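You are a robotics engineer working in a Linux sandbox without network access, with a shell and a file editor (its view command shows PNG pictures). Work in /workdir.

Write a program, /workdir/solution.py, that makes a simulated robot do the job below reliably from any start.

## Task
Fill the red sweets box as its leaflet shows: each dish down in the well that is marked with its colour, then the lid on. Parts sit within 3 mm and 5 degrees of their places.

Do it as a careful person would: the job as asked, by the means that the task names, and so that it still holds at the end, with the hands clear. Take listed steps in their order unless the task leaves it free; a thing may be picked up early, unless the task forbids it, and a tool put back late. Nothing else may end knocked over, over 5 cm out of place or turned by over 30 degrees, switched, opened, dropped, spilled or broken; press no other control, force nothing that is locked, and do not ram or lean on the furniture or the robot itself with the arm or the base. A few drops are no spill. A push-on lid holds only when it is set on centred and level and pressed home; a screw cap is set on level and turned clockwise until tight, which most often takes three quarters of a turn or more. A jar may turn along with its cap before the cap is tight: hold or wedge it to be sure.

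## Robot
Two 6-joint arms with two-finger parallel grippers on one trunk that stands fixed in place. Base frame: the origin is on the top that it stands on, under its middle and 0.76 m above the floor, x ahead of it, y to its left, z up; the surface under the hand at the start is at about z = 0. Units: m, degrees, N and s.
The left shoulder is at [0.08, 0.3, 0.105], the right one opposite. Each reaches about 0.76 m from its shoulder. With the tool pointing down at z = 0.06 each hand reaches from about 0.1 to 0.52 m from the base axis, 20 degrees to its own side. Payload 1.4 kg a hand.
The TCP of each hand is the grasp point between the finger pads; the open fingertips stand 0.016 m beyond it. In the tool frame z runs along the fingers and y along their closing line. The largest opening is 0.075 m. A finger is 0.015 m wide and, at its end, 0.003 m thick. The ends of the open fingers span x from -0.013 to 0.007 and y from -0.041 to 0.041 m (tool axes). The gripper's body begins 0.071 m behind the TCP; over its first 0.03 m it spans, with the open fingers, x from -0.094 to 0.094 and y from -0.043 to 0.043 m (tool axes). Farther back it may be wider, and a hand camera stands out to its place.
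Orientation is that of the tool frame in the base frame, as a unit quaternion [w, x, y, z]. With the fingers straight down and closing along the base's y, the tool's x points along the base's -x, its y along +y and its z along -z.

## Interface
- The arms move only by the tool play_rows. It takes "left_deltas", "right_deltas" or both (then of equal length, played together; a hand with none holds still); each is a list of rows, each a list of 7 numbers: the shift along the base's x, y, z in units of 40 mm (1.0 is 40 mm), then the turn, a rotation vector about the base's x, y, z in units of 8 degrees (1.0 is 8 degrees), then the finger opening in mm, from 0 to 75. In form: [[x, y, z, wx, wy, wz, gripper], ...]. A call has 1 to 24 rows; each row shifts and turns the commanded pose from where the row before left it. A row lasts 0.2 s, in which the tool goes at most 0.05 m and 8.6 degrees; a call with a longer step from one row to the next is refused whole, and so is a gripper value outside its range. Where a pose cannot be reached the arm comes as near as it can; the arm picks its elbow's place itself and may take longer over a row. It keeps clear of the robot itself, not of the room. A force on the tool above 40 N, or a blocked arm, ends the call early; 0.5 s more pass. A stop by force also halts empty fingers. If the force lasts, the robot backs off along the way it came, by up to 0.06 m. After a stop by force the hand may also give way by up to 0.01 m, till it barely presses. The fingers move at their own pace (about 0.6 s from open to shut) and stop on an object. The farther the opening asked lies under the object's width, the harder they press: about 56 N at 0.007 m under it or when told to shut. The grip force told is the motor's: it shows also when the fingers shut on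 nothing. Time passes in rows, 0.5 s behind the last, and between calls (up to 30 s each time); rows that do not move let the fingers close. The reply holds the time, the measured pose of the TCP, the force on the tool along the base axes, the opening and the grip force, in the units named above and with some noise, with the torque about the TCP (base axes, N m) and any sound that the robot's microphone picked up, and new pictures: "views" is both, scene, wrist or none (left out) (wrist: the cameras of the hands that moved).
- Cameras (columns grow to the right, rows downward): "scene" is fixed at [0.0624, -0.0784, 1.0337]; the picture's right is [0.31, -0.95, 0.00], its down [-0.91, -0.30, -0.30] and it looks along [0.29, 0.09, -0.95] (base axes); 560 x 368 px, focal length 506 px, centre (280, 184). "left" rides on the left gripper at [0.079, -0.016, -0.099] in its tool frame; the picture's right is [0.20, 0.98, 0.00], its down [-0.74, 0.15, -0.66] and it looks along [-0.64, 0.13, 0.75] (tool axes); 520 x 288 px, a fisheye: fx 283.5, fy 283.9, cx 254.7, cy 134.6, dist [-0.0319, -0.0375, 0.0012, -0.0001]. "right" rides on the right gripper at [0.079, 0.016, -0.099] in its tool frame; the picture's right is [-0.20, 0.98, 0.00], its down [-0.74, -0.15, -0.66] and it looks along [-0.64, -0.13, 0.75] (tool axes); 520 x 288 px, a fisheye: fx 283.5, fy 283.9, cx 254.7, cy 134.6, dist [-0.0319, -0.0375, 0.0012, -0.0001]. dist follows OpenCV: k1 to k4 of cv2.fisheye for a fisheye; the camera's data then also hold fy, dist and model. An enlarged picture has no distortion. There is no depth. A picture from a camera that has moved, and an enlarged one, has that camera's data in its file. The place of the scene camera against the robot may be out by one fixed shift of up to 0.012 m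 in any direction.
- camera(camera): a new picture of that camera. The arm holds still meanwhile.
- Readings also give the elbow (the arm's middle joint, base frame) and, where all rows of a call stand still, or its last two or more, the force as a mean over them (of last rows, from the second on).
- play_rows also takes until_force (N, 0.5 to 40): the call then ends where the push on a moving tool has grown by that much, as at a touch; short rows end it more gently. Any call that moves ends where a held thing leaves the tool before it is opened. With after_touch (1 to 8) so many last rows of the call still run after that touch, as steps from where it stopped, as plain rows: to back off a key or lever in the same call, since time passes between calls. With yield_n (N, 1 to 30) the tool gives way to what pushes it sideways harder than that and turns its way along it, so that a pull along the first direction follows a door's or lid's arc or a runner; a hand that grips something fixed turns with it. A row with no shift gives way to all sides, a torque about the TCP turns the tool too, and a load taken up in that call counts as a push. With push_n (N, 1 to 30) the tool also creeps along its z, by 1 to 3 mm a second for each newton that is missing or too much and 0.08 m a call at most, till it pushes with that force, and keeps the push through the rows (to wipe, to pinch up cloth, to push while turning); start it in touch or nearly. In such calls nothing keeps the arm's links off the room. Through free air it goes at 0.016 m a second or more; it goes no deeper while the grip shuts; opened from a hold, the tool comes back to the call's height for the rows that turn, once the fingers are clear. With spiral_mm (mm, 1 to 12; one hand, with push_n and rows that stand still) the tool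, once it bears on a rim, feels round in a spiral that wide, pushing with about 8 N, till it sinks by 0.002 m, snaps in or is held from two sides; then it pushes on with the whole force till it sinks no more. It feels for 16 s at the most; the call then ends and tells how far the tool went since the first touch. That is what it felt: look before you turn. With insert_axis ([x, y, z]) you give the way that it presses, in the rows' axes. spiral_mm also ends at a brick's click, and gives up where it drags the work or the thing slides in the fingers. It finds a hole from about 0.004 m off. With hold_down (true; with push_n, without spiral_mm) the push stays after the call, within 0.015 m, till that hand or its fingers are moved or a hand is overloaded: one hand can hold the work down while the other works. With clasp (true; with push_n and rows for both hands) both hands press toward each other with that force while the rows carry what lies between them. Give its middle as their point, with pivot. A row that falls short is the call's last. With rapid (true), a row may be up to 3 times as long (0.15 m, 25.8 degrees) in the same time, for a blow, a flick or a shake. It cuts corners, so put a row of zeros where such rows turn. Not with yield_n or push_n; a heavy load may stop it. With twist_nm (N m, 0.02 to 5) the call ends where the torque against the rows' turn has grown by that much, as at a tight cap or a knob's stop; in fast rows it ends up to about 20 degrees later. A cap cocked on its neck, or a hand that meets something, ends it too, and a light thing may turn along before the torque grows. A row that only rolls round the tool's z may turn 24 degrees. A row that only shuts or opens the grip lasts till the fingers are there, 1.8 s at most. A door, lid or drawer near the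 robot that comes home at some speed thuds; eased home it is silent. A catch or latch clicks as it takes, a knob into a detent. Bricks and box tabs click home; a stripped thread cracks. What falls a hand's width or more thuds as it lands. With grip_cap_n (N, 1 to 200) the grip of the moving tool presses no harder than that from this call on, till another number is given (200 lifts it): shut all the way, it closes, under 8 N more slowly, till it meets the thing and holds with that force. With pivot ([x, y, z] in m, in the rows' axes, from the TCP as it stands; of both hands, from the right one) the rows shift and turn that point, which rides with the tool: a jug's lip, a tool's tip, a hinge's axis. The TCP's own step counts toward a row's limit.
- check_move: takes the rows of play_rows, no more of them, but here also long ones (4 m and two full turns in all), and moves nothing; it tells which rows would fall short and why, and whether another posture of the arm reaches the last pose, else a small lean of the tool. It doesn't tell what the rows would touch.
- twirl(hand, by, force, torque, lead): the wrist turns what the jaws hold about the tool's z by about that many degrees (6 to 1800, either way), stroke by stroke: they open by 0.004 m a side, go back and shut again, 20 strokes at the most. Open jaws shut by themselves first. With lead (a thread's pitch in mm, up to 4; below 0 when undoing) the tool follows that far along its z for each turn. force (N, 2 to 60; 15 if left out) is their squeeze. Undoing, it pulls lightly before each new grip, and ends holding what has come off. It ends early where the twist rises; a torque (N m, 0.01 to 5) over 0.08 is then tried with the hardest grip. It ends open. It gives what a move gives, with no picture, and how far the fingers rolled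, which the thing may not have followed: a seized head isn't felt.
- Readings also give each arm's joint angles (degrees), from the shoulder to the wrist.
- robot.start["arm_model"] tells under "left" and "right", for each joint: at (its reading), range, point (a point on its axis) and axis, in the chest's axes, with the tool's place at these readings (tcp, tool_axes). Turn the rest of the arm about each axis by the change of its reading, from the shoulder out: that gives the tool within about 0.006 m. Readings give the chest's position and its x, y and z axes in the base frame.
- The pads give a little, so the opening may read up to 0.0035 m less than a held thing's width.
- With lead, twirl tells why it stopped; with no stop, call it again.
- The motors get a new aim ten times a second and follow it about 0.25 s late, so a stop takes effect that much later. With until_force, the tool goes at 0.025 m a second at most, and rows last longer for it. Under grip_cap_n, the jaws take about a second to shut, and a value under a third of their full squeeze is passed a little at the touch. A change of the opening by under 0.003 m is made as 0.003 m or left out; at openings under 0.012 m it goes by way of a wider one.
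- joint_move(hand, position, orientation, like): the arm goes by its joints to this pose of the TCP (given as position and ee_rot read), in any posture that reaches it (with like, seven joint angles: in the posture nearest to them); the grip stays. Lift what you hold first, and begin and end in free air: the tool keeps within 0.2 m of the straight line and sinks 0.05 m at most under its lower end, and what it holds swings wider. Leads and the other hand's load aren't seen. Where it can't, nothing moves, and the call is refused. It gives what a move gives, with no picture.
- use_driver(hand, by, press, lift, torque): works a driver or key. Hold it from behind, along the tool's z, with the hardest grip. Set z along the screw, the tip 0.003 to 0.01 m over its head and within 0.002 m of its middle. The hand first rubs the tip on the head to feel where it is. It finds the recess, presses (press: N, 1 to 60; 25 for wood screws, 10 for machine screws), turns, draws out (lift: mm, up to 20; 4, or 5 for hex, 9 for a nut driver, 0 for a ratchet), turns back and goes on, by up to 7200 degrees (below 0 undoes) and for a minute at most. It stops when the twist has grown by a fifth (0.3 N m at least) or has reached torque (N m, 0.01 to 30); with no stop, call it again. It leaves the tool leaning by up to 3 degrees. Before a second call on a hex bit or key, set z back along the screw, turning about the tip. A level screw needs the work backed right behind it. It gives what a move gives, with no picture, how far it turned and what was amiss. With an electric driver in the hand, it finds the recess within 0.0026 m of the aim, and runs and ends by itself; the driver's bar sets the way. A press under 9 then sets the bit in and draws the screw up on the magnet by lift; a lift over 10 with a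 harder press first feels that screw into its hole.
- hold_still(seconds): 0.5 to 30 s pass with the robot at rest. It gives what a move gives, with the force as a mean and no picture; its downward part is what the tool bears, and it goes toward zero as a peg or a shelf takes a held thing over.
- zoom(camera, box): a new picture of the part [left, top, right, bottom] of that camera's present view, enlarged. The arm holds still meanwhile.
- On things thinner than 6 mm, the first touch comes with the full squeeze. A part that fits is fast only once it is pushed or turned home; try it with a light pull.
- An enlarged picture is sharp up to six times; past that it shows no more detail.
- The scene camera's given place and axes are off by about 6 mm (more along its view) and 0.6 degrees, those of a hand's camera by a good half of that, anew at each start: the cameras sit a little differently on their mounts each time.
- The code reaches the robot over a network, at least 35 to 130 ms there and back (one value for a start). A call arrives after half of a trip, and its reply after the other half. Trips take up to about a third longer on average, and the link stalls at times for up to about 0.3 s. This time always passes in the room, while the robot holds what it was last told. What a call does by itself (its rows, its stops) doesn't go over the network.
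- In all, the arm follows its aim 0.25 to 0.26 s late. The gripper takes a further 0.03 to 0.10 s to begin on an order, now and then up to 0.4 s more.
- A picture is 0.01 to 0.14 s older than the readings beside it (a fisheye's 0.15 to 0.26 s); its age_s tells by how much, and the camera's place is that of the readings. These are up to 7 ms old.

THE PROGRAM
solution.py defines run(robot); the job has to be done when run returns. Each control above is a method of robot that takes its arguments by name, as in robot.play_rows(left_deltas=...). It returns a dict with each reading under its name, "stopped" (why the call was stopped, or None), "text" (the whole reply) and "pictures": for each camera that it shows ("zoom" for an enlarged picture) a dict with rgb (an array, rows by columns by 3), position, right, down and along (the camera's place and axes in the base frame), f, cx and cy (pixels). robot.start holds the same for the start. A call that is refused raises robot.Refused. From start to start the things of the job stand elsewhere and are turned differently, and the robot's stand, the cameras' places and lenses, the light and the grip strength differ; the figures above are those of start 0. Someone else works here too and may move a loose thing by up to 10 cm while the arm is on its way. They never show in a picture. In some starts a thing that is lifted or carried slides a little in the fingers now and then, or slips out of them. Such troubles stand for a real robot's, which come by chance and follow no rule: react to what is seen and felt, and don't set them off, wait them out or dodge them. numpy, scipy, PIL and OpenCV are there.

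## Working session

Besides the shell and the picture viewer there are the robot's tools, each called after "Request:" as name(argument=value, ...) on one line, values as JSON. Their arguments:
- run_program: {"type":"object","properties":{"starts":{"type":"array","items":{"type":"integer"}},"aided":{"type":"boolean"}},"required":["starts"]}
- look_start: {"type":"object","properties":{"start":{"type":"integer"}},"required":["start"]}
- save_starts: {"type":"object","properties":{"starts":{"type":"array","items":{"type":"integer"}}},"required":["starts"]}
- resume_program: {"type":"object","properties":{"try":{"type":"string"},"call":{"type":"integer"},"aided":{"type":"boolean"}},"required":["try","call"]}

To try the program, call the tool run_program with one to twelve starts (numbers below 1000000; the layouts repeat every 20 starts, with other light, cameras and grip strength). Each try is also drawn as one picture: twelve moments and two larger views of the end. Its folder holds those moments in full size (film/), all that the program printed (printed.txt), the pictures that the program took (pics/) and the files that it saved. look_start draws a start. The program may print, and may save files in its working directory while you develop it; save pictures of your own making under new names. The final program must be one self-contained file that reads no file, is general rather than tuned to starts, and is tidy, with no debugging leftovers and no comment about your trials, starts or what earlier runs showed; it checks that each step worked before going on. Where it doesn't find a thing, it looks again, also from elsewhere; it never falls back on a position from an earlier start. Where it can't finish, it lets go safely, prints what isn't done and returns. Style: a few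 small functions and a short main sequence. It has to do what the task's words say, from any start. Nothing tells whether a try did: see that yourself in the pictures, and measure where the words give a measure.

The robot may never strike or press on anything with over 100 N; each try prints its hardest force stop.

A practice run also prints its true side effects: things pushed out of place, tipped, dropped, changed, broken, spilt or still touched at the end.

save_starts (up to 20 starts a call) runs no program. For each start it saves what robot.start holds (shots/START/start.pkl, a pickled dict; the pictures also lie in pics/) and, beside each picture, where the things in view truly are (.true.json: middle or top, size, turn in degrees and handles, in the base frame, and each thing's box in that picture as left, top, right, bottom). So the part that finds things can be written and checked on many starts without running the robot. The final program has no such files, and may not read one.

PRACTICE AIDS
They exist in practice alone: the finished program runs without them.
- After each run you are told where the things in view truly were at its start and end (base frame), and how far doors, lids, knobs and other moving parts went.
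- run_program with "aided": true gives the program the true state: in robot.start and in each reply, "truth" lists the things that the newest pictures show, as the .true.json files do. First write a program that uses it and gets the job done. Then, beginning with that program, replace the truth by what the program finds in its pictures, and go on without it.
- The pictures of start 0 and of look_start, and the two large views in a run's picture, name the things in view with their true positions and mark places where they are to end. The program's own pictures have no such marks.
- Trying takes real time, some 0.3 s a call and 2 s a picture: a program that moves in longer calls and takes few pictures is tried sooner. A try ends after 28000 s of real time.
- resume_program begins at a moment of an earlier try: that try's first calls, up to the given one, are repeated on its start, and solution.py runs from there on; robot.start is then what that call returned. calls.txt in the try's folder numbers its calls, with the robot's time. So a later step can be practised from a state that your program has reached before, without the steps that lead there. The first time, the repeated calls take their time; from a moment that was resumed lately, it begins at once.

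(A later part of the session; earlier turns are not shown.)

Request:
run_program(starts=[140,156,100,103,107,111,118,120,143,144], aided=true)

```text
start 140: the program ran to its end; ended at 381 s after 348 calls; force stops 0; side effects: none; picture: runs/023_start140/film.png
truly, at the start (base frame, m): sweets box base middle [0.359, -0.008, 0.011], turned -91.0 degrees; coconut dish middle [0.18, 0.171, 0.015], turned -92.0 degrees; melon seed dish middle [0.432, 0.192, 0.015], turned -90.0 degrees; winter melon dish middle [0.184, 0.3, 0.015], turned -23.0 degrees; kumquat dish middle [0.344, 0.194, 0.015], turned -83.0 degrees; tamarind dish middle [0.305, 0.362, 0.015], turned -108.0 degrees; ginger dish middle [0.411, 0.327, 0.015], turned -82.0 degrees; lotus seed dish middle [0.174, 0.019, 0.023], turned -61.0 degrees; sweets box lid middle [0.255, -0.298, 0.041], turned -81.0 degrees; sweets box leaflet middle [0.608, 0.108, 0.133], turned -88.0 degrees; dining chair middle [0.55, 0.403, -0.342], turned 0.0 degrees
truly, at the end (base frame, m): sweets box base middle [0.359, -0.008, 0.011], turned -91.0 degrees; coconut dish middle [0.423, -0.01, 0.027], turned -92.0 degrees; melon seed dish middle [0.393, 0.047, 0.027], turned -31.0 degrees; winter melon dish middle [0.328, 0.048, 0.027], turned 29.0 degrees; kumquat dish middle [0.295, -0.008, 0.027], turned 89.0 degrees; tamarind dish middle [0.325, -0.063, 0.027], turned 149.0 degrees; ginger dish middle [0.39, -0.065, 0.027], turned -151.0 degrees; lotus seed dish middle [0.358, -0.009, 0.035], turned -91.0 degrees; sweets box lid middle [0.358, -0.009, 0.053], turned -31.0 degrees
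white: it is not seen in its seat
The box is filled and closed.
calls 348 cpu 32

start 156: the program ran to its end; ended at 532 s after 410 calls; force stops 0; side effects: none; picture: runs/023_start156/film.png
truly, at the start (base frame, m): sweets box base middle [0.355, 0.0, 0.011], turned -90.0 degrees; coconut dish middle [0.171, 0.031, 0.015], turned -80.0 degrees; melon seed dish middle [0.471, 0.201, 0.015], turned -91.0 degrees; winter melon dish middle [0.265, 0.325, 0.015], turned -90.0 degrees; kumquat dish middle [0.366, 0.225, 0.015], turned -91.0 degrees; tamarind dish middle [0.179, 0.256, 0.015], turned -73.0 degrees; ginger dish middle [0.525, 0.345, 0.015], turned -103.0 degrees; lotus seed dish middle [0.47, -0.165, 0.023], turned -80.0 degrees; sweets box lid middle [0.312, -0.297, 0.041], turned -87.0 degrees; sweets box leaflet middle [0.63, 0.047, 0.133], turned -92.0 degrees
truly, at the end (base frame, m): sweets box base middle [0.355, 0.0, 0.011], turned -90.0 degrees; coconut dish middle [0.419, 0.0, 0.027], turned -89.0 degrees; melon seed dish middle [0.388, 0.056, 0.027], turned -30.0 degrees; winter melon dish middle [0.324, 0.056, 0.027], turned 30.0 degrees; kumquat dish middle [0.291, 0.0, 0.027], turned 90.0 degrees; tamarind dish middle [0.323, -0.055, 0.027], turned 150.0 degrees; ginger dish middle [0.387, -0.056, 0.027], turned -150.0 degrees; lotus seed dish middle [0.355, 0.0, 0.035], turned -90.0 degrees; sweets box lid middle [0.354, -0.001, 0.053], turned -30.0 degrees
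white: it is not seen in its seat
orange: it slipped out of the fingers
green: it slipped out of the fingers
The box is filled and closed.
calls 410 cpu 61

start 100: the program ran to its end; ended at 308 s after 293 calls; force stops 0; side effects: none; picture: runs/023_start100/film.png
truly, at the start (base frame, m): sweets box base middle [0.359, -0.008, 0.011], turned -91.0 degrees; coconut dish middle [0.18, 0.171, 0.015], turned -92.0 degrees; melon seed dish middle [0.432, 0.192, 0.015], turned -90.0 degrees; winter melon dish middle [0.184, 0.3, 0.015], turned -23.0 degrees; kumquat dish middle [0.344, 0.194, 0.015], turned -83.0 degrees; tamarind dish middle [0.305, 0.362, 0.015], turned -108.0 degrees; ginger dish middle [0.411, 0.327, 0.015], turned -82.0 degrees; lotus seed dish middle [0.174, 0.019, 0.023], turned -61.0 degrees; sweets box lid middle [0.255, -0.298, 0.041], turned -81.0 degrees; sweets box leaflet middle [0.608, 0.108, 0.133], turned -88.0 degrees; dining chair middle [0.55, 0.403, -0.342], turned 0.0 degrees
truly, at the end (base frame, m): sweets box base middle [0.359, -0.008, 0.011], turned -91.0 degrees; coconut dish middle [0.423, -0.01, 0.027], turned -91.0 degrees; melon seed dish middle [0.392, 0.046, 0.027], turned -31.0 degrees; winter melon dish middle [0.327, 0.048, 0.027], turned 29.0 degrees; kumquat dish middle [0.295, -0.007, 0.027], turned 89.0 degrees; tamarind dish middle [0.325, -0.063, 0.027], turned 149.0 degrees; ginger dish middle [0.39, -0.064, 0.027], turned -151.0 degrees; lotus seed dish middle [0.359, -0.008, 0.035], turned -92.0 degrees; sweets box lid middle [0.358, -0.009, 0.053], turned -31.0 degrees
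The box is filled and closed.
calls 293 cpu 32

start 103: the program ran to its end; ended at 298 s after 256 calls; force stops 0; side effects: none; picture: runs/023_start103/film.png
truly, at the start (base frame, m): sweets box base middle [0.307, 0.005, 0.011], turned -4.0 degrees; coconut dish middle [0.205, 0.2, 0.015], turned -92.0 degrees; melon seed dish middle [0.448, 0.199, 0.015], turned -84.0 degrees; winter melon dish middle [0.193, 0.319, 0.015], turned 157.0 degrees; kumquat dish middle [0.339, 0.2, 0.015], turned -85.0 degrees; tamarind dish middle [0.332, 0.33, 0.015], turned -67.0 degrees; ginger dish middle [0.433, 0.351, 0.015], turned -77.0 degrees; lotus seed dish middle [0.492, -0.165, 0.023], turned -84.0 degrees; sweets box lid middle [0.301, -0.318, 0.041], turned -95.0 degrees; sweets box leaflet middle [0.614, 0.115, 0.133], turned -89.0 degrees
truly, at the end (base frame, m): sweets box base middle [0.307, 0.005, 0.011], turned -4.0 degrees; coconut dish middle [0.312, 0.07, 0.027], turned -4.0 degrees; melon seed dish middle [0.254, 0.041, 0.027], turned 56.0 degrees; winter melon dish middle [0.249, -0.022, 0.027], turned 116.0 degrees; kumquat dish middle [0.303, -0.059, 0.027], turned 176.0 degrees; tamarind dish middle [0.36, -0.031, 0.027], turned -124.0 degrees; ginger dish middle [0.365, 0.034, 0.027], turned -64.0 degrees; lotus seed dish middle [0.307, 0.005, 0.035], turned -65.0 degrees; sweets box lid middle [0.307, 0.005, 0.053], turned -64.0 degrees
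The box is filled and closed.
calls 256 cpu 26

start 107: the program ran to its end; ended at 379 s after 287 calls; force stops 0; side effects: none; picture: runs/023_start107/film.png
truly, at the start (base frame, m): sweets box base middle [0.355, 0.0, 0.011], turned -90.0 degrees; coconut dish middle [0.213, 0.269, 0.015], turned -163.0 degrees; melon seed dish middle [0.441, 0.191, 0.015], turned -86.0 degrees; winter melon dish middle [0.173, 0.384, 0.015], turned -159.0 degrees; kumquat dish middle [0.364, 0.207, 0.015], turned -89.0 degrees; tamarind dish middle [0.339, 0.348, 0.015], turned -94.0 degrees; ginger dish middle [0.491, 0.352, 0.015], turned -105.0 degrees; lotus seed dish middle [0.471, -0.165, 0.023], turned -81.0 degrees; sweets box lid middle [0.302, -0.291, 0.041], turned -97.0 degrees; sweets box leaflet middle [0.626, 0.024, 0.133], turned -92.0 degrees
truly, at the end (base frame, m): sweets box base middle [0.355, 0.0, 0.011], turned -90.0 degrees; coconut dish middle [0.419, 0.0, 0.027], turned -90.0 degrees; melon seed dish middle [0.387, 0.056, 0.027], turned -30.0 degrees; winter melon dish middle [0.323, 0.056, 0.027], turned 30.0 degrees; kumquat dish middle [0.291, 0.0, 0.027], turned 90.0 degrees; tamarind dish middle [0.322, -0.055, 0.027], turned 150.0 degrees; ginger dish middle [0.387, -0.055, 0.027], turned -150.0 degrees; lotus seed dish middle [0.355, 0.0, 0.035], turned -90.0 degrees; sweets box lid middle [0.354, -0.001, 0.053], turned -30.0 degrees
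green: it slipped out of the fingers
The box is filled and closed.
calls 287 cpu 34

start 111: the program ran to its end; ended at 352 s after 288 calls; force stops 0; side effects: none; picture: runs/023_start111/film.png
truly, at the start (base frame, m): sweets box base middle [0.355, 0.0, 0.011], turned -90.0 degrees; coconut dish middle [0.179, 0.113, 0.015], turned -8.0 degrees; melon seed dish middle [0.45, 0.206, 0.015], turned -89.0 degrees; winter melon dish middle [0.265, 0.325, 0.015], turned -90.0 degrees; kumquat dish middle [0.345, 0.204, 0.015], turned -87.0 degrees; tamarind dish middle [0.167, 0.231, 0.015], turned 69.0 degrees; ginger dish middle [0.51, 0.348, 0.015], turned -87.0 degrees; lotus seed dish middle [0.47, -0.165, 0.023], turned -80.0 degrees; sweets box lid middle [0.237, -0.278, 0.041], turned -95.0 degrees; sweets box leaflet middle [0.622, 0.047, 0.133], turned -88.0 degrees
truly, at the end (base frame, m): sweets box base middle [0.355, 0.0, 0.011], turned -90.0 degrees; coconut dish middle [0.419, 0.0, 0.027], turned -90.0 degrees; melon seed dish middle [0.387, 0.055, 0.027], turned -30.0 degrees; winter melon dish middle [0.323, 0.056, 0.027], turned 30.0 degrees; kumquat dish middle [0.291, 0.001, 0.027], turned 90.0 degrees; tamarind dish middle [0.322, -0.055, 0.027], turned 150.0 degrees; ginger dish middle [0.387, -0.056, 0.027], turned -150.0 degrees; lotus seed dish middle [0.355, 0.0, 0.035], turned -30.0 degrees; sweets box lid middle [0.354, -0.001, 0.053], turned -30.0 degrees
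orange: it slipped out of the fingers
pink: it slipped out of the fingers
The box is filled and closed.
calls 288 cpu 31

start 118: the program ran to its end; ended at 567 s after 362 calls; force stops 0; side effects: none; picture: runs/023_start118/film.png
truly, at the start (base frame, m): sweets box base middle [0.355, 0.0, 0.011], turned -90.0 degrees; coconut dish middle [0.149, 0.129, 0.015], turned 108.0 degrees; melon seed dish middle [0.465, 0.193, 0.015], turned -94.0 degrees; winter melon dish middle [0.213, 0.273, 0.015], turned -70.0 degrees; kumquat dish middle [0.145, -0.019, 0.015], turned -177.0 degrees; tamarind dish middle [0.346, 0.223, 0.015], turned -76.0 degrees; ginger dish middle [0.523, 0.349, 0.015], turned -104.0 degrees; lotus seed dish middle [0.415, -0.201, 0.023], turned -84.0 degrees; sweets box lid middle [0.253, -0.271, 0.041], turned 89.0 degrees; sweets box leaflet middle [0.63, 0.04, 0.133], turned -88.0 degrees
truly, at the end (base frame, m): sweets box base middle [0.355, 0.0, 0.011], turned -90.0 degrees; coconut dish middle [0.419, 0.0, 0.027], turned -89.0 degrees; melon seed dish middle [0.387, 0.056, 0.027], turned -30.0 degrees; winter melon dish middle [0.322, 0.055, 0.027], turned 30.0 degrees; kumquat dish middle [0.291, -0.001, 0.027], turned 90.0 degrees; tamarind dish middle [0.345, 0.222, 0.015], turned -75.0 degrees; ginger dish middle [0.471, 0.125, 0.015], turned -121.0 degrees; lotus seed dish middle [0.415, -0.201, 0.023], turned -84.0 degrees; sweets box lid middle [0.253, -0.271, 0.041], turned 89.0 degrees
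yellow: the fingers do not get round it
yellow: the hand does not get above the box
yellow: it slipped out of the fingers
yellow: it slipped out of the fingers
yellow: it or the box is not to be found
Not in place: yellow, brown, pink, lid.
calls 362 cpu 73

start 120: the program ran to its end; ended at 500 s after 407 calls; force stops 0; side effects: none; picture: runs/023_start120/film.png
truly, at the start (base frame, m): sweets box base middle [0.359, -0.008, 0.011], turned -91.0 degrees; coconut dish middle [0.18, 0.171, 0.015], turned -92.0 degrees; melon seed dish middle [0.432, 0.192, 0.015], turned -90.0 degrees; winter melon dish middle [0.184, 0.3, 0.015], turned -23.0 degrees; kumquat dish middle [0.344, 0.194, 0.015], turned -83.0 degrees; tamarind dish middle [0.305, 0.362, 0.015], turned -108.0 degrees; ginger dish middle [0.411, 0.327, 0.015], turned -82.0 degrees; lotus seed dish middle [0.174, 0.019, 0.023], turned -61.0 degrees; sweets box lid middle [0.255, -0.298, 0.041], turned -81.0 degrees; sweets box leaflet middle [0.608, 0.108, 0.133], turned -88.0 degrees; dining chair middle [0.55, 0.403, -0.342], turned 0.0 degrees
truly, at the end (base frame, m): sweets box base middle [0.359, -0.008, 0.011], turned -91.0 degrees; coconut dish middle [0.422, -0.009, 0.027], turned -91.0 degrees; melon seed dish middle [0.392, 0.047, 0.027], turned -31.0 degrees; winter melon dish middle [0.327, 0.048, 0.027], turned 29.0 degrees; kumquat dish middle [0.294, -0.007, 0.027], turned 89.0 degrees; tamarind dish middle [0.325, -0.063, 0.027], turned 149.0 degrees; ginger dish middle [0.39, -0.065, 0.027], turned -151.0 degrees; lotus seed dish middle [0.359, -0.008, 0.035], turned -91.0 degrees; sweets box lid middle [0.358, -0.009, 0.053], turned -31.0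 degrees
yellow: the hand does not reach that far
The box is filled and closed.
calls 407 cpu 43

start 143: the program ran to its end; ended at 312 s after 268 calls; force stops 0; side effects: none; picture: runs/023_start143/film.png
truly, at the start (base frame, m): sweets box base middle [0.307, 0.005, 0.011], turned -4.0 degrees; coconut dish middle [0.205, 0.2, 0.015], turned -92.0 degrees; melon seed dish middle [0.448, 0.199, 0.015], turned -84.0 degrees; winter melon dish middle [0.193, 0.319, 0.015], turned 157.0 degrees; kumquat dish middle [0.339, 0.2, 0.015], turned -85.0 degrees; tamarind dish middle [0.332, 0.33, 0.015], turned -67.0 degrees; ginger dish middle [0.433, 0.351, 0.015], turned -77.0 degrees; lotus seed dish middle [0.492, -0.165, 0.023], turned -84.0 degrees; sweets box lid middle [0.301, -0.318, 0.041], turned -95.0 degrees; sweets box leaflet middle [0.614, 0.115, 0.133], turned -89.0 degrees
truly, at the end (base frame, m): sweets box base middle [0.307, 0.005, 0.011], turned -4.0 degrees; coconut dish middle [0.312, 0.07, 0.027], turned -4.0 degrees; melon seed dish middle [0.254, 0.041, 0.027], turned 56.0 degrees; winter melon dish middle [0.25, -0.023, 0.027], turned 116.0 degrees; kumquat dish middle [0.302, -0.059, 0.027], turned 176.0 degrees; tamarind dish middle [0.36, -0.031, 0.027], turned -124.0 degrees; ginger dish middle [0.365, 0.035, 0.027], turned -64.0 degrees; lotus seed dish middle [0.307, 0.005, 0.035], turned -64.0 degrees; sweets box lid middle [0.307, 0.004, 0.053], turned -64.0 degrees
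The box is filled and closed.
calls 268 cpu 27

start 144: the program ran to its end; ended at 374 s after 342 calls; force stops 0; side effects: none; picture: runs/023_start144/film.png
truly, at the start (base frame, m): sweets box base middle [0.355, 0.0, 0.011], turned -90.0 degrees; coconut dish middle [0.169, 0.092, 0.015], turned -32.0 degrees; melon seed dish middle [0.455, 0.198, 0.015], turned -95.0 degrees; winter melon dish middle [0.17, 0.305, 0.015], turned -93.0 degrees; kumquat dish middle [0.289, 0.201, 0.015], turned -107.0 degrees; tamarind dish middle [0.33, 0.353, 0.015], turned -91.0 degrees; ginger dish middle [0.445, 0.365, 0.015], turned -85.0 degrees; lotus seed dish middle [0.47, -0.165, 0.023], turned -80.0 degrees; sweets box lid middle [0.319, -0.277, 0.041], turned -88.0 degrees; sweets box leaflet middle [0.615, 0.065, 0.133], turned -90.0 degrees
truly, at the end (base frame, m): sweets box base middle [0.355, 0.0, 0.011], turned -90.0 degrees; coconut dish middle [0.419, 0.0, 0.027], turned -90.0 degrees; melon seed dish middle [0.387, 0.055, 0.027], turned -30.0 degrees; winter melon dish middle [0.323, 0.056, 0.027], turned 30.0 degrees; kumquat dish middle [0.291, 0.0, 0.027], turned 90.0 degrees; tamarind dish middle [0.322, -0.055, 0.027], turned 150.0 degrees; ginger dish middle [0.387, -0.056, 0.027], turned -150.0 degrees; lotus seed dish middle [0.355, 0.0, 0.035], turned -90.0 degrees; sweets box lid middle [0.354, -0.001, 0.053], turned -30.0 degrees
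green: the fingers do not get round it
green: it slipped out of the fingers
The box is filled and closed.
calls 342 cpu 43
```

```bash
cd /workdir; n=$(grep -n "> bring yellow" runs/023_start118/log.txt | head -1 | cut -d: -f1); sed -n "$n,\$p" runs/023_start118/log.txt | cut -c1-250 | head -150
```

```text
[148 186s] > bring yellow
  [149 186s] < plan left direct=True grasp yaw -90 lean 30 goal (32.2,-55.7,12.0 yaw -60.0 tilt 0.0,0.0)
  [150 192s] left 24 rows d [154.8 272.6  23.5] [  23.    20.9 -129.2] -> [473.1 324.4 116.1] F [-2.8, 0.8, -0.2] gap 0.0703  
  [151 193s] left 2 rows d [ 43.6   0.  -12. ] [ 0. -0. -0.] -> [516.9 324.5 104.3] F [-2.1, 1.5, 0.2] gap 0.0703  
  [152 193s] sight yellow True (526.1,347.7,3.1 yaw -15.7 tilt 0.4,0.4) shares 1.00  ([0.523, 0.349, 0.015], -14.0, 0)
  [152 193s] is_it yellow True rim 1.00 1.00 [0.11, 0.8, 0.11]
  [152 193s] > pick_up 
    [152 193s] > steer 
      [153 193s] sight yellow True (525.1,347.6,3.3 yaw -15.7 tilt 0.4,0.2) shares 1.00  ([0.523, 0.349, 0.015], -14.0, 0)
      [154 195s] left 2 rows d [  8.1  22.3 -36. ] [ 0.   0.5 -2.3] -> [525.3 347.6  69. ] F [-0.6, 0.6, -0.2] gap 0.0703 {'until_force': 15} 
      [155 195s] sight yellow True (525.0,347.7,2.8 yaw -15.4 tilt 0.8,0.5) shares 1.00  ([0.523, 0.349, 0.015], -14.0, 0)
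    [156 197s] left 2 rows d [ -0.3  -0.9 -31.2] [-0.  -0.1 -0.1] -> [524.5 347.2  53.6] F [-0.8, -0.1, -0.6] gap 0.0703 {'until_force': 12} stopped in row 2 (left hand): the force on the tool changed by as much as was asked; the commanded pose now l
    [156 197s] ! SETBACK pick_up the fingers do not get round it
  [156 197s] ! SETBACK bring the fingers do not get round it
[156 197s] > bring yellow
  [157 197s] < plan left direct=True grasp yaw -90 lean 20 goal (32.2,-55.7,12.0 yaw -60.0 tilt 0.0,0.0)
  [158 200s] left 13 rows d [-1.7 -8.5 55.1] [-9.7  2.3  0.1] -> [522.7 338.6 109. ] F [-2.6, 0.4, -1.1] gap 0.0703  
  [159 200s] sight yellow True (525.2,348.3,2.0 yaw -15.5 tilt -0.1,-0.2) shares 1.00  ([0.523, 0.349, 0.015], -14.0, 0)
  [159 200s] is_it yellow True rim 1.00 1.00 [0.1, 0.79, 0.09]
  [159 200s] > pick_up 
    [159 200s] > steer 
      [160 200s] sight yellow True (524.8,348.4,2.1 yaw -15.5 tilt 0.1,-0.3) shares 1.00  ([0.523, 0.349, 0.015], -14.0, 0)
      [161 203s] left 2 rows d [  2.2  10.8 -42. ] [-0.1  0.2  0. ] -> [524.7 349.9  67.6] F [0.2, -1.0, 0.1] gap 0.0703 {'until_force': 15} 
      [162 203s] sight yellow True (524.7,348.2,1.8 yaw -15.5 tilt 0.6,0.0) shares 0.96  ([0.523, 0.349, 0.015], -14.0, 0)
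    [163 205s] left 2 rows d [  0.2  -1.  -30.9] [-0.3  0.   0.1] -> [525.5 348.6  37.8] F [-1.2, 0.7, 0.9] gap 0.0703 {'until_force': 12} 
    [164 206s] left 3 rows d [0. 0. 0.] [0. 0. 0.] -> [525.3 347.9  37.4] F [1.8, -0.9, 3.6] gap 0.0554  
    [165 207s] left 3 rows d [ 0.   0.  68.2] [-0.  0.  0.] -> [525.  348.4 102.3] F [-0.9, -0.2, -1.9] gap 0.0554  
      [166 207s] sight yellow True (525.3,344.8,66.8 yaw -16.4 tilt -2.7,-3.3) shares 0.86  ([0.523, 0.348, 0.08], -14.0, 0)
    [166 207s] < watch_load reset (525.3,344.8,66.8 yaw -16.4 tilt -2.7,-3.3)
  [166 207s] > lower_into_box 
    [167 213s] left 24 rows d [-123.6 -346.4    3.4] [  3.9   0.9 -39.2] -> [401.5   1.9 106.3] F [-1.3, 2.1, -2.1] gap 0.0554  
    [168 214s] left 5 rows d [-15.3 -58.7   0. ] [ 0.6 -0.1 -6.2] -> [374.7 -45.9 105.6] F [-1.4, 1.6, -2.0] gap 0.0554   left hand out of reach, approached as far as the arm can: row 5 (row 5: joint 4 at its end (1 is at the shoulder); short by 0.01
    [169 215s] left 1 rows d [ 11.4 -10.8   0.1] [ 0.8 -0.2 -0.2] -> [377.2 -46.6 103.6] F [1.9, -2.1, -0.4] gap 0.0554   left hand out of reach, approached as far as the arm can: row 1 (row 1: joint 4 at its end (1 is at the shoulder); short by 0.01
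    [170 216s] left 1 rows d [  8.9 -10.1   2.1] [ 0.9 -0.3 -0. ] -> [378.4 -47.9 102.9] F [-0.3, 2.0, -2.6] gap 0.0554   left hand out of reach, approached as far as the arm can: row 1 (row 1: joint 4 at its end (1 is at the shoulder); short by 0.01
    [170 216s] ! SETBACK lower_into_box the hand does not get above the box
  [170 216s] ! SETBACK bring the hand does not get above the box
[171 217s] left 1 rows d [0.  0.  2.8] [-1.5 -1.3 -0. ] -> [378.3 -48.  104.9] F [-0.2, -2.4, -0.4] gap 0.0554  
[171 217s] > set_down 
  [172 222s] left 24 rows d [ 42.4 399.8   0.8] [ 0.7  1.5 62.1] -> [422.3 352.5 108.6] F [0.0, 1.2, -1.0] gap 0.0554  
  [173 223s] left 1 rows d [0. 0. 0.] [-0. -0. -0.] -> [422.3 352.4 108.2] F [-0.4, 0.9, -0.9] gap 0.0554  
    [174 223s] sight yellow True (422.5,351.1,69.5 yaw 0.8 tilt 0.0,-1.8) shares 0.80 0.80 0.78 0.80 0.80  ([0.42, 0.353, 0.082], 3.0, 3)
  [174 223s] < watch_load reset (422.5,351.1,69.5 yaw 0.8 tilt 0.0,-1.8)
  [175 227s] left 3 rows d [  1.1   0.  -74.5] [-0.1  1.8  0. ] -> [422.5 352.5  43. ] F [0.0, 0.0, -0.5] gap 0.0554 {'until_force': 8} stopped in row 3 (left hand): the force on the tool changed by as much as was asked; the commanded pose now lies o
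  [176 229s] left 3 rows d [0. 0. 0.] [0. 0. 0.] -> [423.  352.9  42.9] F [-1.2, -0.2, 0.5] gap 0.0655  
  [177 230s] left 2 rows d [ 0.  0. 50.] [ 0. -0.  0.] -> [422.9 352.9  92.3] F [0.6, 0.4, -1.3] gap 0.0655  
[177 230s] > bring yellow
  [178 230s] < plan left direct=True grasp yaw -90 lean 30 goal (32.2,-55.7,12.0 yaw -60.0 tilt 0.0,0.0)
  [179 231s] left 2 rows d [ -0.1 -24.4  10.8] [ 6.7 -5.2 -0.6] -> [422.5 328.2 104. ] F [2.2, -0.6, 1.0] gap 0.0703  
  [180 231s] sight yellow True (423.5,351.8,3.7 yaw 0.8 tilt 0.7,-0.0) shares 1.00  ([0.421, 0.352, 0.015], 3.0, 0)
  [180 231s] is_it yellow True rim 1.00 1.00 [0.11, 0.79, 0.11]
  [180 231s] > pick_up 
    [180 231s] > steer 
      [181 231s] sight yellow True (423.4,351.6,3.7 yaw 0.8 tilt 0.8,-0.1) shares 1.00  ([0.421, 0.352, 0.015], 3.0, 0)
      [182 234s] left 2 rows d [  0.9  22.5 -35.4] [0.2 0.3 0.5] -> [423.1 351.1  69.3] F [-0.3, 0.4, 0.0] gap 0.0703 {'until_force': 15} 
      [183 234s] sight yellow True (422.7,352.2,2.6 yaw 1.0 tilt 0.6,0.1) shares 1.00  ([0.421, 0.352, 0.015], 3.0, 0)
    [184 236s] left 2 rows d [ -0.3   0.3 -31.8] [-0.1  0.2 -0.3] -> [422.6 351.2  38.1] F [-0.1, 0.1, 1.1] gap 0.0703 {'until_force': 12} 
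    [185 237s] left 3 rows d [0. 0. 0.] [0. 0. 0.] -> [422.3 351.1  37.9] F [0.9, 0.4, 2.4] gap 0.0554  
    [186 238s] left 3 rows d [ 0.   0.  67.4] [-0. -0.  0.] -> [422.9 352.3 103.5] F [-0.1, -0.4, -0.5] gap 0.0143  stopped in row 3 (left hand): the held thing left the tool; the commanded pose is now the measured one stopped in row 3 (left hand): t
    [186 238s] ! SETBACK pick_up it slipped out of the fingers
  [186 238s] ! SETBACK bring it slipped out of the fingers
[187 239s] left 1 rows d [0.  0.  1.8] [ 0.  0. -0.] -> [422.9 352.  104.8] F [-1.5, -0.3, -0.6] gap 0.0  
[188 240s] left 3 rows d [0. 0. 0.] [0. 0. 0.] -> [423.1 352.  104.7] F [-0.2, 0.6, -0.2] gap 0.0101  
[189 241s] left 2 rows d [ 0.  0. 50.] [-0. -0.  0.] -> [423.  351.6 154. ] F [-0.6, -0.3, -1.4] gap 0.0101  
[189 241s] > find_again 
  [190 246s] left 17 rows d [-78.8 -10.4 -12. ] [-25.8 -29.9  95.6] -> [344.  341.8 143.1] F [1.2, -0.5, 1.0] gap 0.075  
[191 246s] < find_again ('(420.6,355.9,-2.2 yaw 4.6 tilt 1.4,-0.5)', {'name': 'ginger dish', 'centre': [0.421, 0.353, 0.015], 'size': [0.101, 0.056, 0.03], 'yaw': -85.0, 'tilt': 0, 'foot_top_z': [0.0, 0.03]})
[191 246s] > check_seat 
  [192 246s] sight yellow True (420.7,355.8,-2.3 yaw 4.6 tilt 1.3,-0.6) shares 0.99  ([0.421, 0.353, 0.015], 5.0, 0)
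  [192 246s] sight box True (356.4,4.2,-2.2 yaw -0.9 tilt 0.7,0.6) shares 0.86  ([0.355, 0.0, 0.011], 0.0, 0)
  [192 246s] ! SETBACK check_seat it is not seen in its seat
[192 246s] > bring yellow
  [193 246s] < plan left direct=True grasp yaw -90 lean 40 goal (32.2,-55.7,12.0 yaw -60.0 tilt 0.0,0.0)
  [194 252s] left 22 rows d [ 78.8 -23.7 -48.3] [ 35.1  38.4 -88.7] -> [421.6 318.1  95.1] F [-0.1, -0.4, 1.3] gap 0.07  
  [195 252s] sight yellow True (425.8,353.5,2.1 yaw 3.9 tilt 3.7,-3.1) shares 0.95  ([0.421, 0.353, 0.015], 5.0, 0)
  [195 252s] is_it yellow True rim 0.75 1.00 [0.1, 0.78, 0.11]
  [195 252s] > pick_up 
    [195 252s] > steer 
      [196 252s] sight yellow True (426.4,353.5,2.6 yaw 3.7 tilt 3.4,-4.6) shares 0.95  ([0.421, 0.353, 0.015], 5.0, 0)
      [197 254s] left 2 rows d [  0.2  29.3 -28.2] [ 2.5 -3.  -1. ] -> [422.6 346.6  65.5] F [0.9, -0.8, 0.1] gap 0.07 {'until_force': 15} 
      [198 254s] sight yellow True (424.4,351.6,2.9 yaw 3.4 tilt 1.0,-2.6) shares 0.99  ([0.421, 0.353, 0.015], 5.0, 0)
      [199 255s] left 1 rows d [0.6 2.3 2.1] [-3.6  3.8 -0.3] -> [423.6 349.7  68.2] F [0.6, -0.5, -0.5] gap 0.07  
      [200 255s] sight yellow True (422.7,351.1,3.9 yaw 3.3 tilt 0.6,0.1) shares 1.00  ([0.421, 0.353, 0.015], 5.0, 0)
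    [201 257s] left 1 rows d [ -0.7  -1.  -29.5] [-0.3  0.4  0.1] -> [423.5 348.4  41.2] F [1.9, 0.4, 0.5] gap 0.07 {'until_force': 12} 
    [202 259s] left 3 rows d [0. 0. 0.] [0. 0. 0.] -> [423.6 348.8  40.5] F [-1.3, 0.0, 0.2] gap 0.0554  
    [203 260s] left 3 rows d [-0.  -0.  66.1] [-0. -0. -0.] -> [422.9 348.2 103.5] F [-1.0, 0.0, -1.3] gap 0.0554  
      [204 260s] sight yellow True (422.5,349.9,66.8 yaw 3.6 tilt 0.2,0.2) shares 0.91  ([0.42, 0.352, 0.078], 6.0, 0)
    [204 260s] < watch_load reset (422.5,349.9,66.8 yaw 3.6 tilt 0.2,0.2)
  [204 260s] > lower_into_box 
    [205 263s] left 24 rows d [ -36.  -401.6    3.2] [  0.1   0.9 -64.5] -> [401.6 118.4 108.4] F [-1.0, 1.5, 0.3] gap 0.0  stopped in row 15 (left hand): the held thing left the tool; the commanded pose is now the measured one stopped in row 15 (lef
    [205 263s] ! SETBACK lower_into_box it slipped out of the fingers
  [205 263s] ! SETBACK bring it slipped out of the fingers
[206 264s] left 1 rows d [0. 0. 0.] [-0.  0. -0.] -> [401.7 118.4 108.6] F [-0.2, 0.0, 0.3] gap 0.0  
[207 266s] left 3 rows d [0. 0. 0.] [0. 0. 0.] -> [401.8 118.5 108.6] F [0.1, 0.3, -0.8] gap 0.0101  
[208 266s] left 2 rows d [-0.  0. 50.] [-1.9 -3.5 -0.1] -> [401.7 118.3 157. ] F [0.0, 0.5, -0.6] gap 0.0101  
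[208 266s] > find_again 
  [209 271s] left 17 rows d [-70.2  38.7 -15. ] [-49.7  -7.8  90.3] -> [331.3 157.2 142.9] F [0.6, 0.3, 1.1] gap 0.075  
  [211 276s] left 13 rows d [  3.3 -80.1  -0.9] [-1.3 -1.5 60. ] -> [334.8  77.4 143.1] F [-1.0, -0.2, -0.5] gap 0.075  
  [213 282s] left 19 rows d [ 64.3 122.3  -1.1] [   2.     2.6 -120.2] -> [398.7 198.8 142.3] F [0.3, 0.2, -0.7] gap 0.075  
  [215 290s] left 24 rows d [ -28.7 -149.    -0.3] [ -4.9  -2.1 159.4] -> [370.   49.2 141.1] F [2.3, -1.3, 0.1] gap 0.075  
  [216 291s] left 1 rows d [0. 0. 0.] [ 0. -0. -0.] -> [369.8  49.3 140.7] F [0.3, 0.8, -0.2] gap 0.075  
  [218 298s] left 24 rows d [ 56.5 107.3   1.3] [   6.4    2.9 -156.7] -> [427.8 157.6 142.3] F [-1.8, 0.5, -1.9] gap 0.075  
  [219 300s] left 7 rows d [15.4 29.3  0. ] [ -0.1  -0.5 -42.8] -> [442.2 186.5 142.7] F [-2.2, 0.6, -0.7] gap 0.075  
  [220 300s] ! SETBACK find_again it is not where it was
  [221 308s] left 24 rows d [-220.3  230.9   -0.7] [  2.2   2.4 155.7] -> [221.8 417.6 141.4] F [-0.7, -0.1, -1.1] gap 0.075  
  [222 310s] left 8 rows d [-101.9   32.6    0. ] [-1.7  0.5 42.5] -> [120.4 451.5 141.2] F [0.2, 0.5, 1.3] gap 0.075  
  [232 320s] left 18 rows d [ 239.6 -111.5   10.8] [ -0.1   0.3 -70. ] -> [359.3 337.9 151.8] F [-0.7, 0.4, -1.7] gap 0.075  
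  [233 324s] right 18 rows d [239.7 109.6   9.9] [-0.1 -0.6 70.4] -> [ 359.6 -340.4  151.9] F [-1.4, -0.1, -0.2] gap 0.0655  
  [243 333s] right 18 rows d [-239.6 -109.6  -10. ] [ -0.3   0.5 -69.9] -> [ 120.5 -451.2  141.9] F [0.0, -0.9, 0.2] gap 0.0655  
  [244 338s] left 21 rows d [-216.8 -262.8   -9.8] [ -5.3  -7.6 -70.3] -> [143.4  76.  142.8] F [-0.1, 1.8, -0.3] gap 0.075  
  [246 341s] left 9 rows d [106.6 -13.5  -0.8] [-0.5 -0.2 18.8] -> [250.6  61.5 141.9] F [-0.6, 1.1, -0.1] gap 0.075  
  [248 344s] left 9 rows d [117.3 -11.1   0.1] [-0.   0.2 12.5] -> [367.7  49.2 142.2] F [-0.2, 0.4, -1.8] gap 0.075  
  [250 348s] left 15 rows d [-178.5   98.1   -0.2] [  0.1   0.1 -10.8] -> [189.2 147.5 141.7] F [0.3, 0.1, 0.1] gap 0.075  
  [252 351s] left 7 rows d [46.7 57.2  0.3] [ 0.2 -0.1 20.9] -> [235.3 205.7 142.6] F [-0.3, -0.2, 0.0] gap 0.075  
  [254 354s] left 9 rows d [119.2  -9.2  -0.6] [ 0.1 -0.1  9. ] -> [354.6 196.4 141.8] F [0.0, 0.0, -0.2] gap 0.075  
  [256 358s] left 15 rows d [-106.6  171.9    0.2] [-0.2 -0.2 39.5] -> [248.5 368.8 141.6] F [-0.9, -0.5, -1.0] gap 0.075  
  [258 360s] left 2 rows d [  8.8 -35.9   0.4] [  0.    0.2 -10.4] -> [257.5 331.8 141.3] F [-0.1, 1.5, -1.1] gap 0.075  
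  [260 363s] left 9 rows d [93.  -0.4  0.7] [ 0.1  0.1 -3.3] -> [349.9 331.1 142.5] F [-1.6, 0.7, -1.2] gap 0.075  
  [262 368s] left 18 rows d [-229.9  118.9   -0.5] [-6.1  7.2 64. ] -> [120.7 450.9 142. ] F [0.3, 0.4, 0.0] gap 0.075  
  [263 373s] right 24 rows d [ 41.8 322.7   0. ] [ -2.   -5.2 104.7] -> [ 161.4 -127.6  141. ] F [-0.8, -1.6, -0.8] gap 0.0745  
  [264 375s] right 6 rows d [-19.9  53.4   0. ] [ 2.7 -1.7 34.9] -> [141.9 -74.3 141.1] F [0.2, -1.0, -0.5] gap 0.0745  
  [266 378s] right 9 rows d [108.1  11.8   0.8] [  0.3   0.1 -18.3] -> [250.4 -61.3 142.1] F [-0.8, -0.6, 0.2] gap 0.0745  
  [268 381s] right 9 rows d [117.5  10.9  -0.2] [ -0.1   0.2 -12.7] -> [366.9 -50.6 142.7] F [1.8, 1.6, 0.9] gap 0.0745  
  [270 385s] right 15 rows d [-177.7  -96.7   -0.8] [ 0.2 -0.5 10.8] -> [ 190.2 -147.   141.8] F [0.8, -0.9, 0.3] gap 0.0745  
  [272 388s] right 7 rows d [ 45.7 -57.7   0.1] [ -0.2   0.2 -21.4] -> [ 236.  -204.8  141.6] F [0.6, 0.8, 0.9] gap 0.0745  
  [274 391s] right 9 rows d [118.5   8.3   0.3] [ 0.2  0.  -8.9] -> [ 354.3 -197.   142.7] F [-1.3, -0.9, -0.3] gap 0.0745  
  [276 395s] right 15 rows d [-106.3 -171.3   -0.8] [ -0.   -0.1 -39.6] -> [ 248. -370.  141.] F [0.7, -1.9, 0.2] gap 0.0745  
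  [278 397s] right 2 rows d [ 9.3 37.1  0.9] [ 0.  -0.  10.9] -> [ 256.4 -332.   141.4] F [-1.5, 1.1, 0.6] gap 0.0745  
  [280 400s] right 9 rows d [94.1  0.6  0.5] [-0.2  0.2  3. ] -> [ 350.2 -330.6  142.6] F [1.6, -0.4, 0.2] gap 0.0745  
  [282 404s] right 18 rows d [-230.2 -119.4   -0.7] [  5.6   7.5 -63.3] -> [ 121.1 -450.8  142. ] F [1.2, -0.3, 0.3] gap 0.0745  
  [283 410s] left 24 rows d [   7.3 -339.     0. ] [  4.4  -5.4 -35. ] -> [127.4 111.  142.3] F [0.4, -0.4, -0.3] gap 0.075  
  [284 412s] left 9 rows d [ -36.8 -126.     0. ] [  1.8  -3.7 -24.9] -> [ 91.  -15.1 142.6] F [0.2, 0.9, -0.6] gap 0.075  
  [286 416s] left 11 rows d [134.3 -14.3  -0.6] [ 0.3 -0.3 18.2] -> [225.5 -30.1 142.4] F [-0.7, 2.1, -0.3] gap 0.075  
  [288 419s] left 9 rows d [84.7 45.3 -0.4] [ 0.  -0.1 12.7] -> [310.6  15.2 141.7] F [-0.8, 1.5, -0.5] gap 0.075  
  [290 423s] left 15 rows d [-203.9   90.3    0.3] [ -0.2  -0.1 -10.8] -> [107.1 105.6 142. ] F [0.2, -1.8, 0.5] gap 0.075  
  [292 426s] left 11 rows d [143.2   1.7   0. ] [-0.   0.  21.5] -> [249.4 108.1 141.6] F [-0.8, -0.1, -0.3] gap 0.075  
  [294 430s] left 11 rows d [132.8  -2.7   0.4] [0.  0.  8.8] -> [381.7 104.3 142.2] F [-1.2, 0.3, -0.4] gap 0.075  
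  [296 434s] left 13 rows d [-130.8  135.9   -0.2] [ -9.8 -12.4  39.3] -> [252.3 240.6 141.8] F [-0.6, -0.8, -0.1] gap 0.075  
  [298 436s] left 7 rows d [46.9 19.4  0.2] [  6.3  14.8 -10.4] -> [298.1 259.5 141.8] F [-1.0, -0.5, -0.9] gap 0.075  
  [300 440s] left 11 rows d [126.6   0.7   0.2] [ 0.4  0.3 -3.5] -> [424.9 261.3 142.2] F [-1.1, -0.7, -1.3] gap 0.075  
  [302 445s] left 22 rows d [-304.9  188.7   -0.2] [-10.9   3.8 -15.8] -> [119.5 450.8 141.5] F [1.5, 0.4, 0.8] gap 0.075  
  [303 450s] right 24 rows d [ 87.8 292.   -0.1] [  1.   -5.8 153.7] -> [ 209.7 -159.2  142.6] F [1.1, 0.8, 0.9] gap 0.0745  
  [304 453s] right 10 rows d [ 30.2 118.6   0. ] [ 4.   0.4 65.9] -> [239.1 -40.3 142.8] F [-0.6, -1.1, -0.2] gap 0.0745  
  [306 456s] right 9 rows d [106.  -26.1  -0.9] [  0.1   0.5 -18.5] -> [345.5 -65.7 141.5] F [-1.7, -1.3, -1.0] gap 0.0745  
  [308 459s] right 7 rows d [ 62.3 -38.6   0.4] [  1.   -1.6 -12.8] -> [ 407.2 -105.4  141.4] F [-1.3, -1.0, 0.0] gap 0.0745  
  [310 463s] right 15 rows d [-163.1 -116.4    0.5] [-0.8  1.  10.8] -> [ 244.9 -220.3  142.5] F [0.4, -0.9, 0.1] gap 0.0745  
  [312 465s] right 6 rows d [ 80.4 -25.6  -0.6] [ -0.4   0.3 -21.1] -> [ 323.9 -247.2  141.6] F [-1.0, 0.0, -0.4] gap 0.0745  
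  [314 468s] right 9 rows d [99.3 -4.4  0.3] [ 0.1  0.2 -9.3] -> [ 424.  -250.8  141.5] F [-0.1, 0.2, 0.5] gap 0.0745  
  [316 474s] right 21 rows d [-256.1 -217.6    0.4] [-13.5 -18.1 -39.9] -> [ 167.6 -467.8  142.5] F [-0.3, -0.7, -1.1] gap 0.0745  
  [318 477s] right 9 rows d [105.7  52.4  -0.6] [17.6 14.1 11.3] -> [ 273.8 -416.   141.5] F [-1.3, 0.5, -0.1] gap 0.0745  
  [320 480s] right 11 rows d [133.9  -0.8   0.4] [0.2 0.2 3.1] -> [ 407.4 -416.9  142.2] F [-1.6, 1.0, 0.0] gap 0.0745  
```

```bash
cd /workdir; python3 dev/ov.py 023_start118 1.0 155 166 204 210 212 214 217 220 249 255 295
```

```text
(no output)
```

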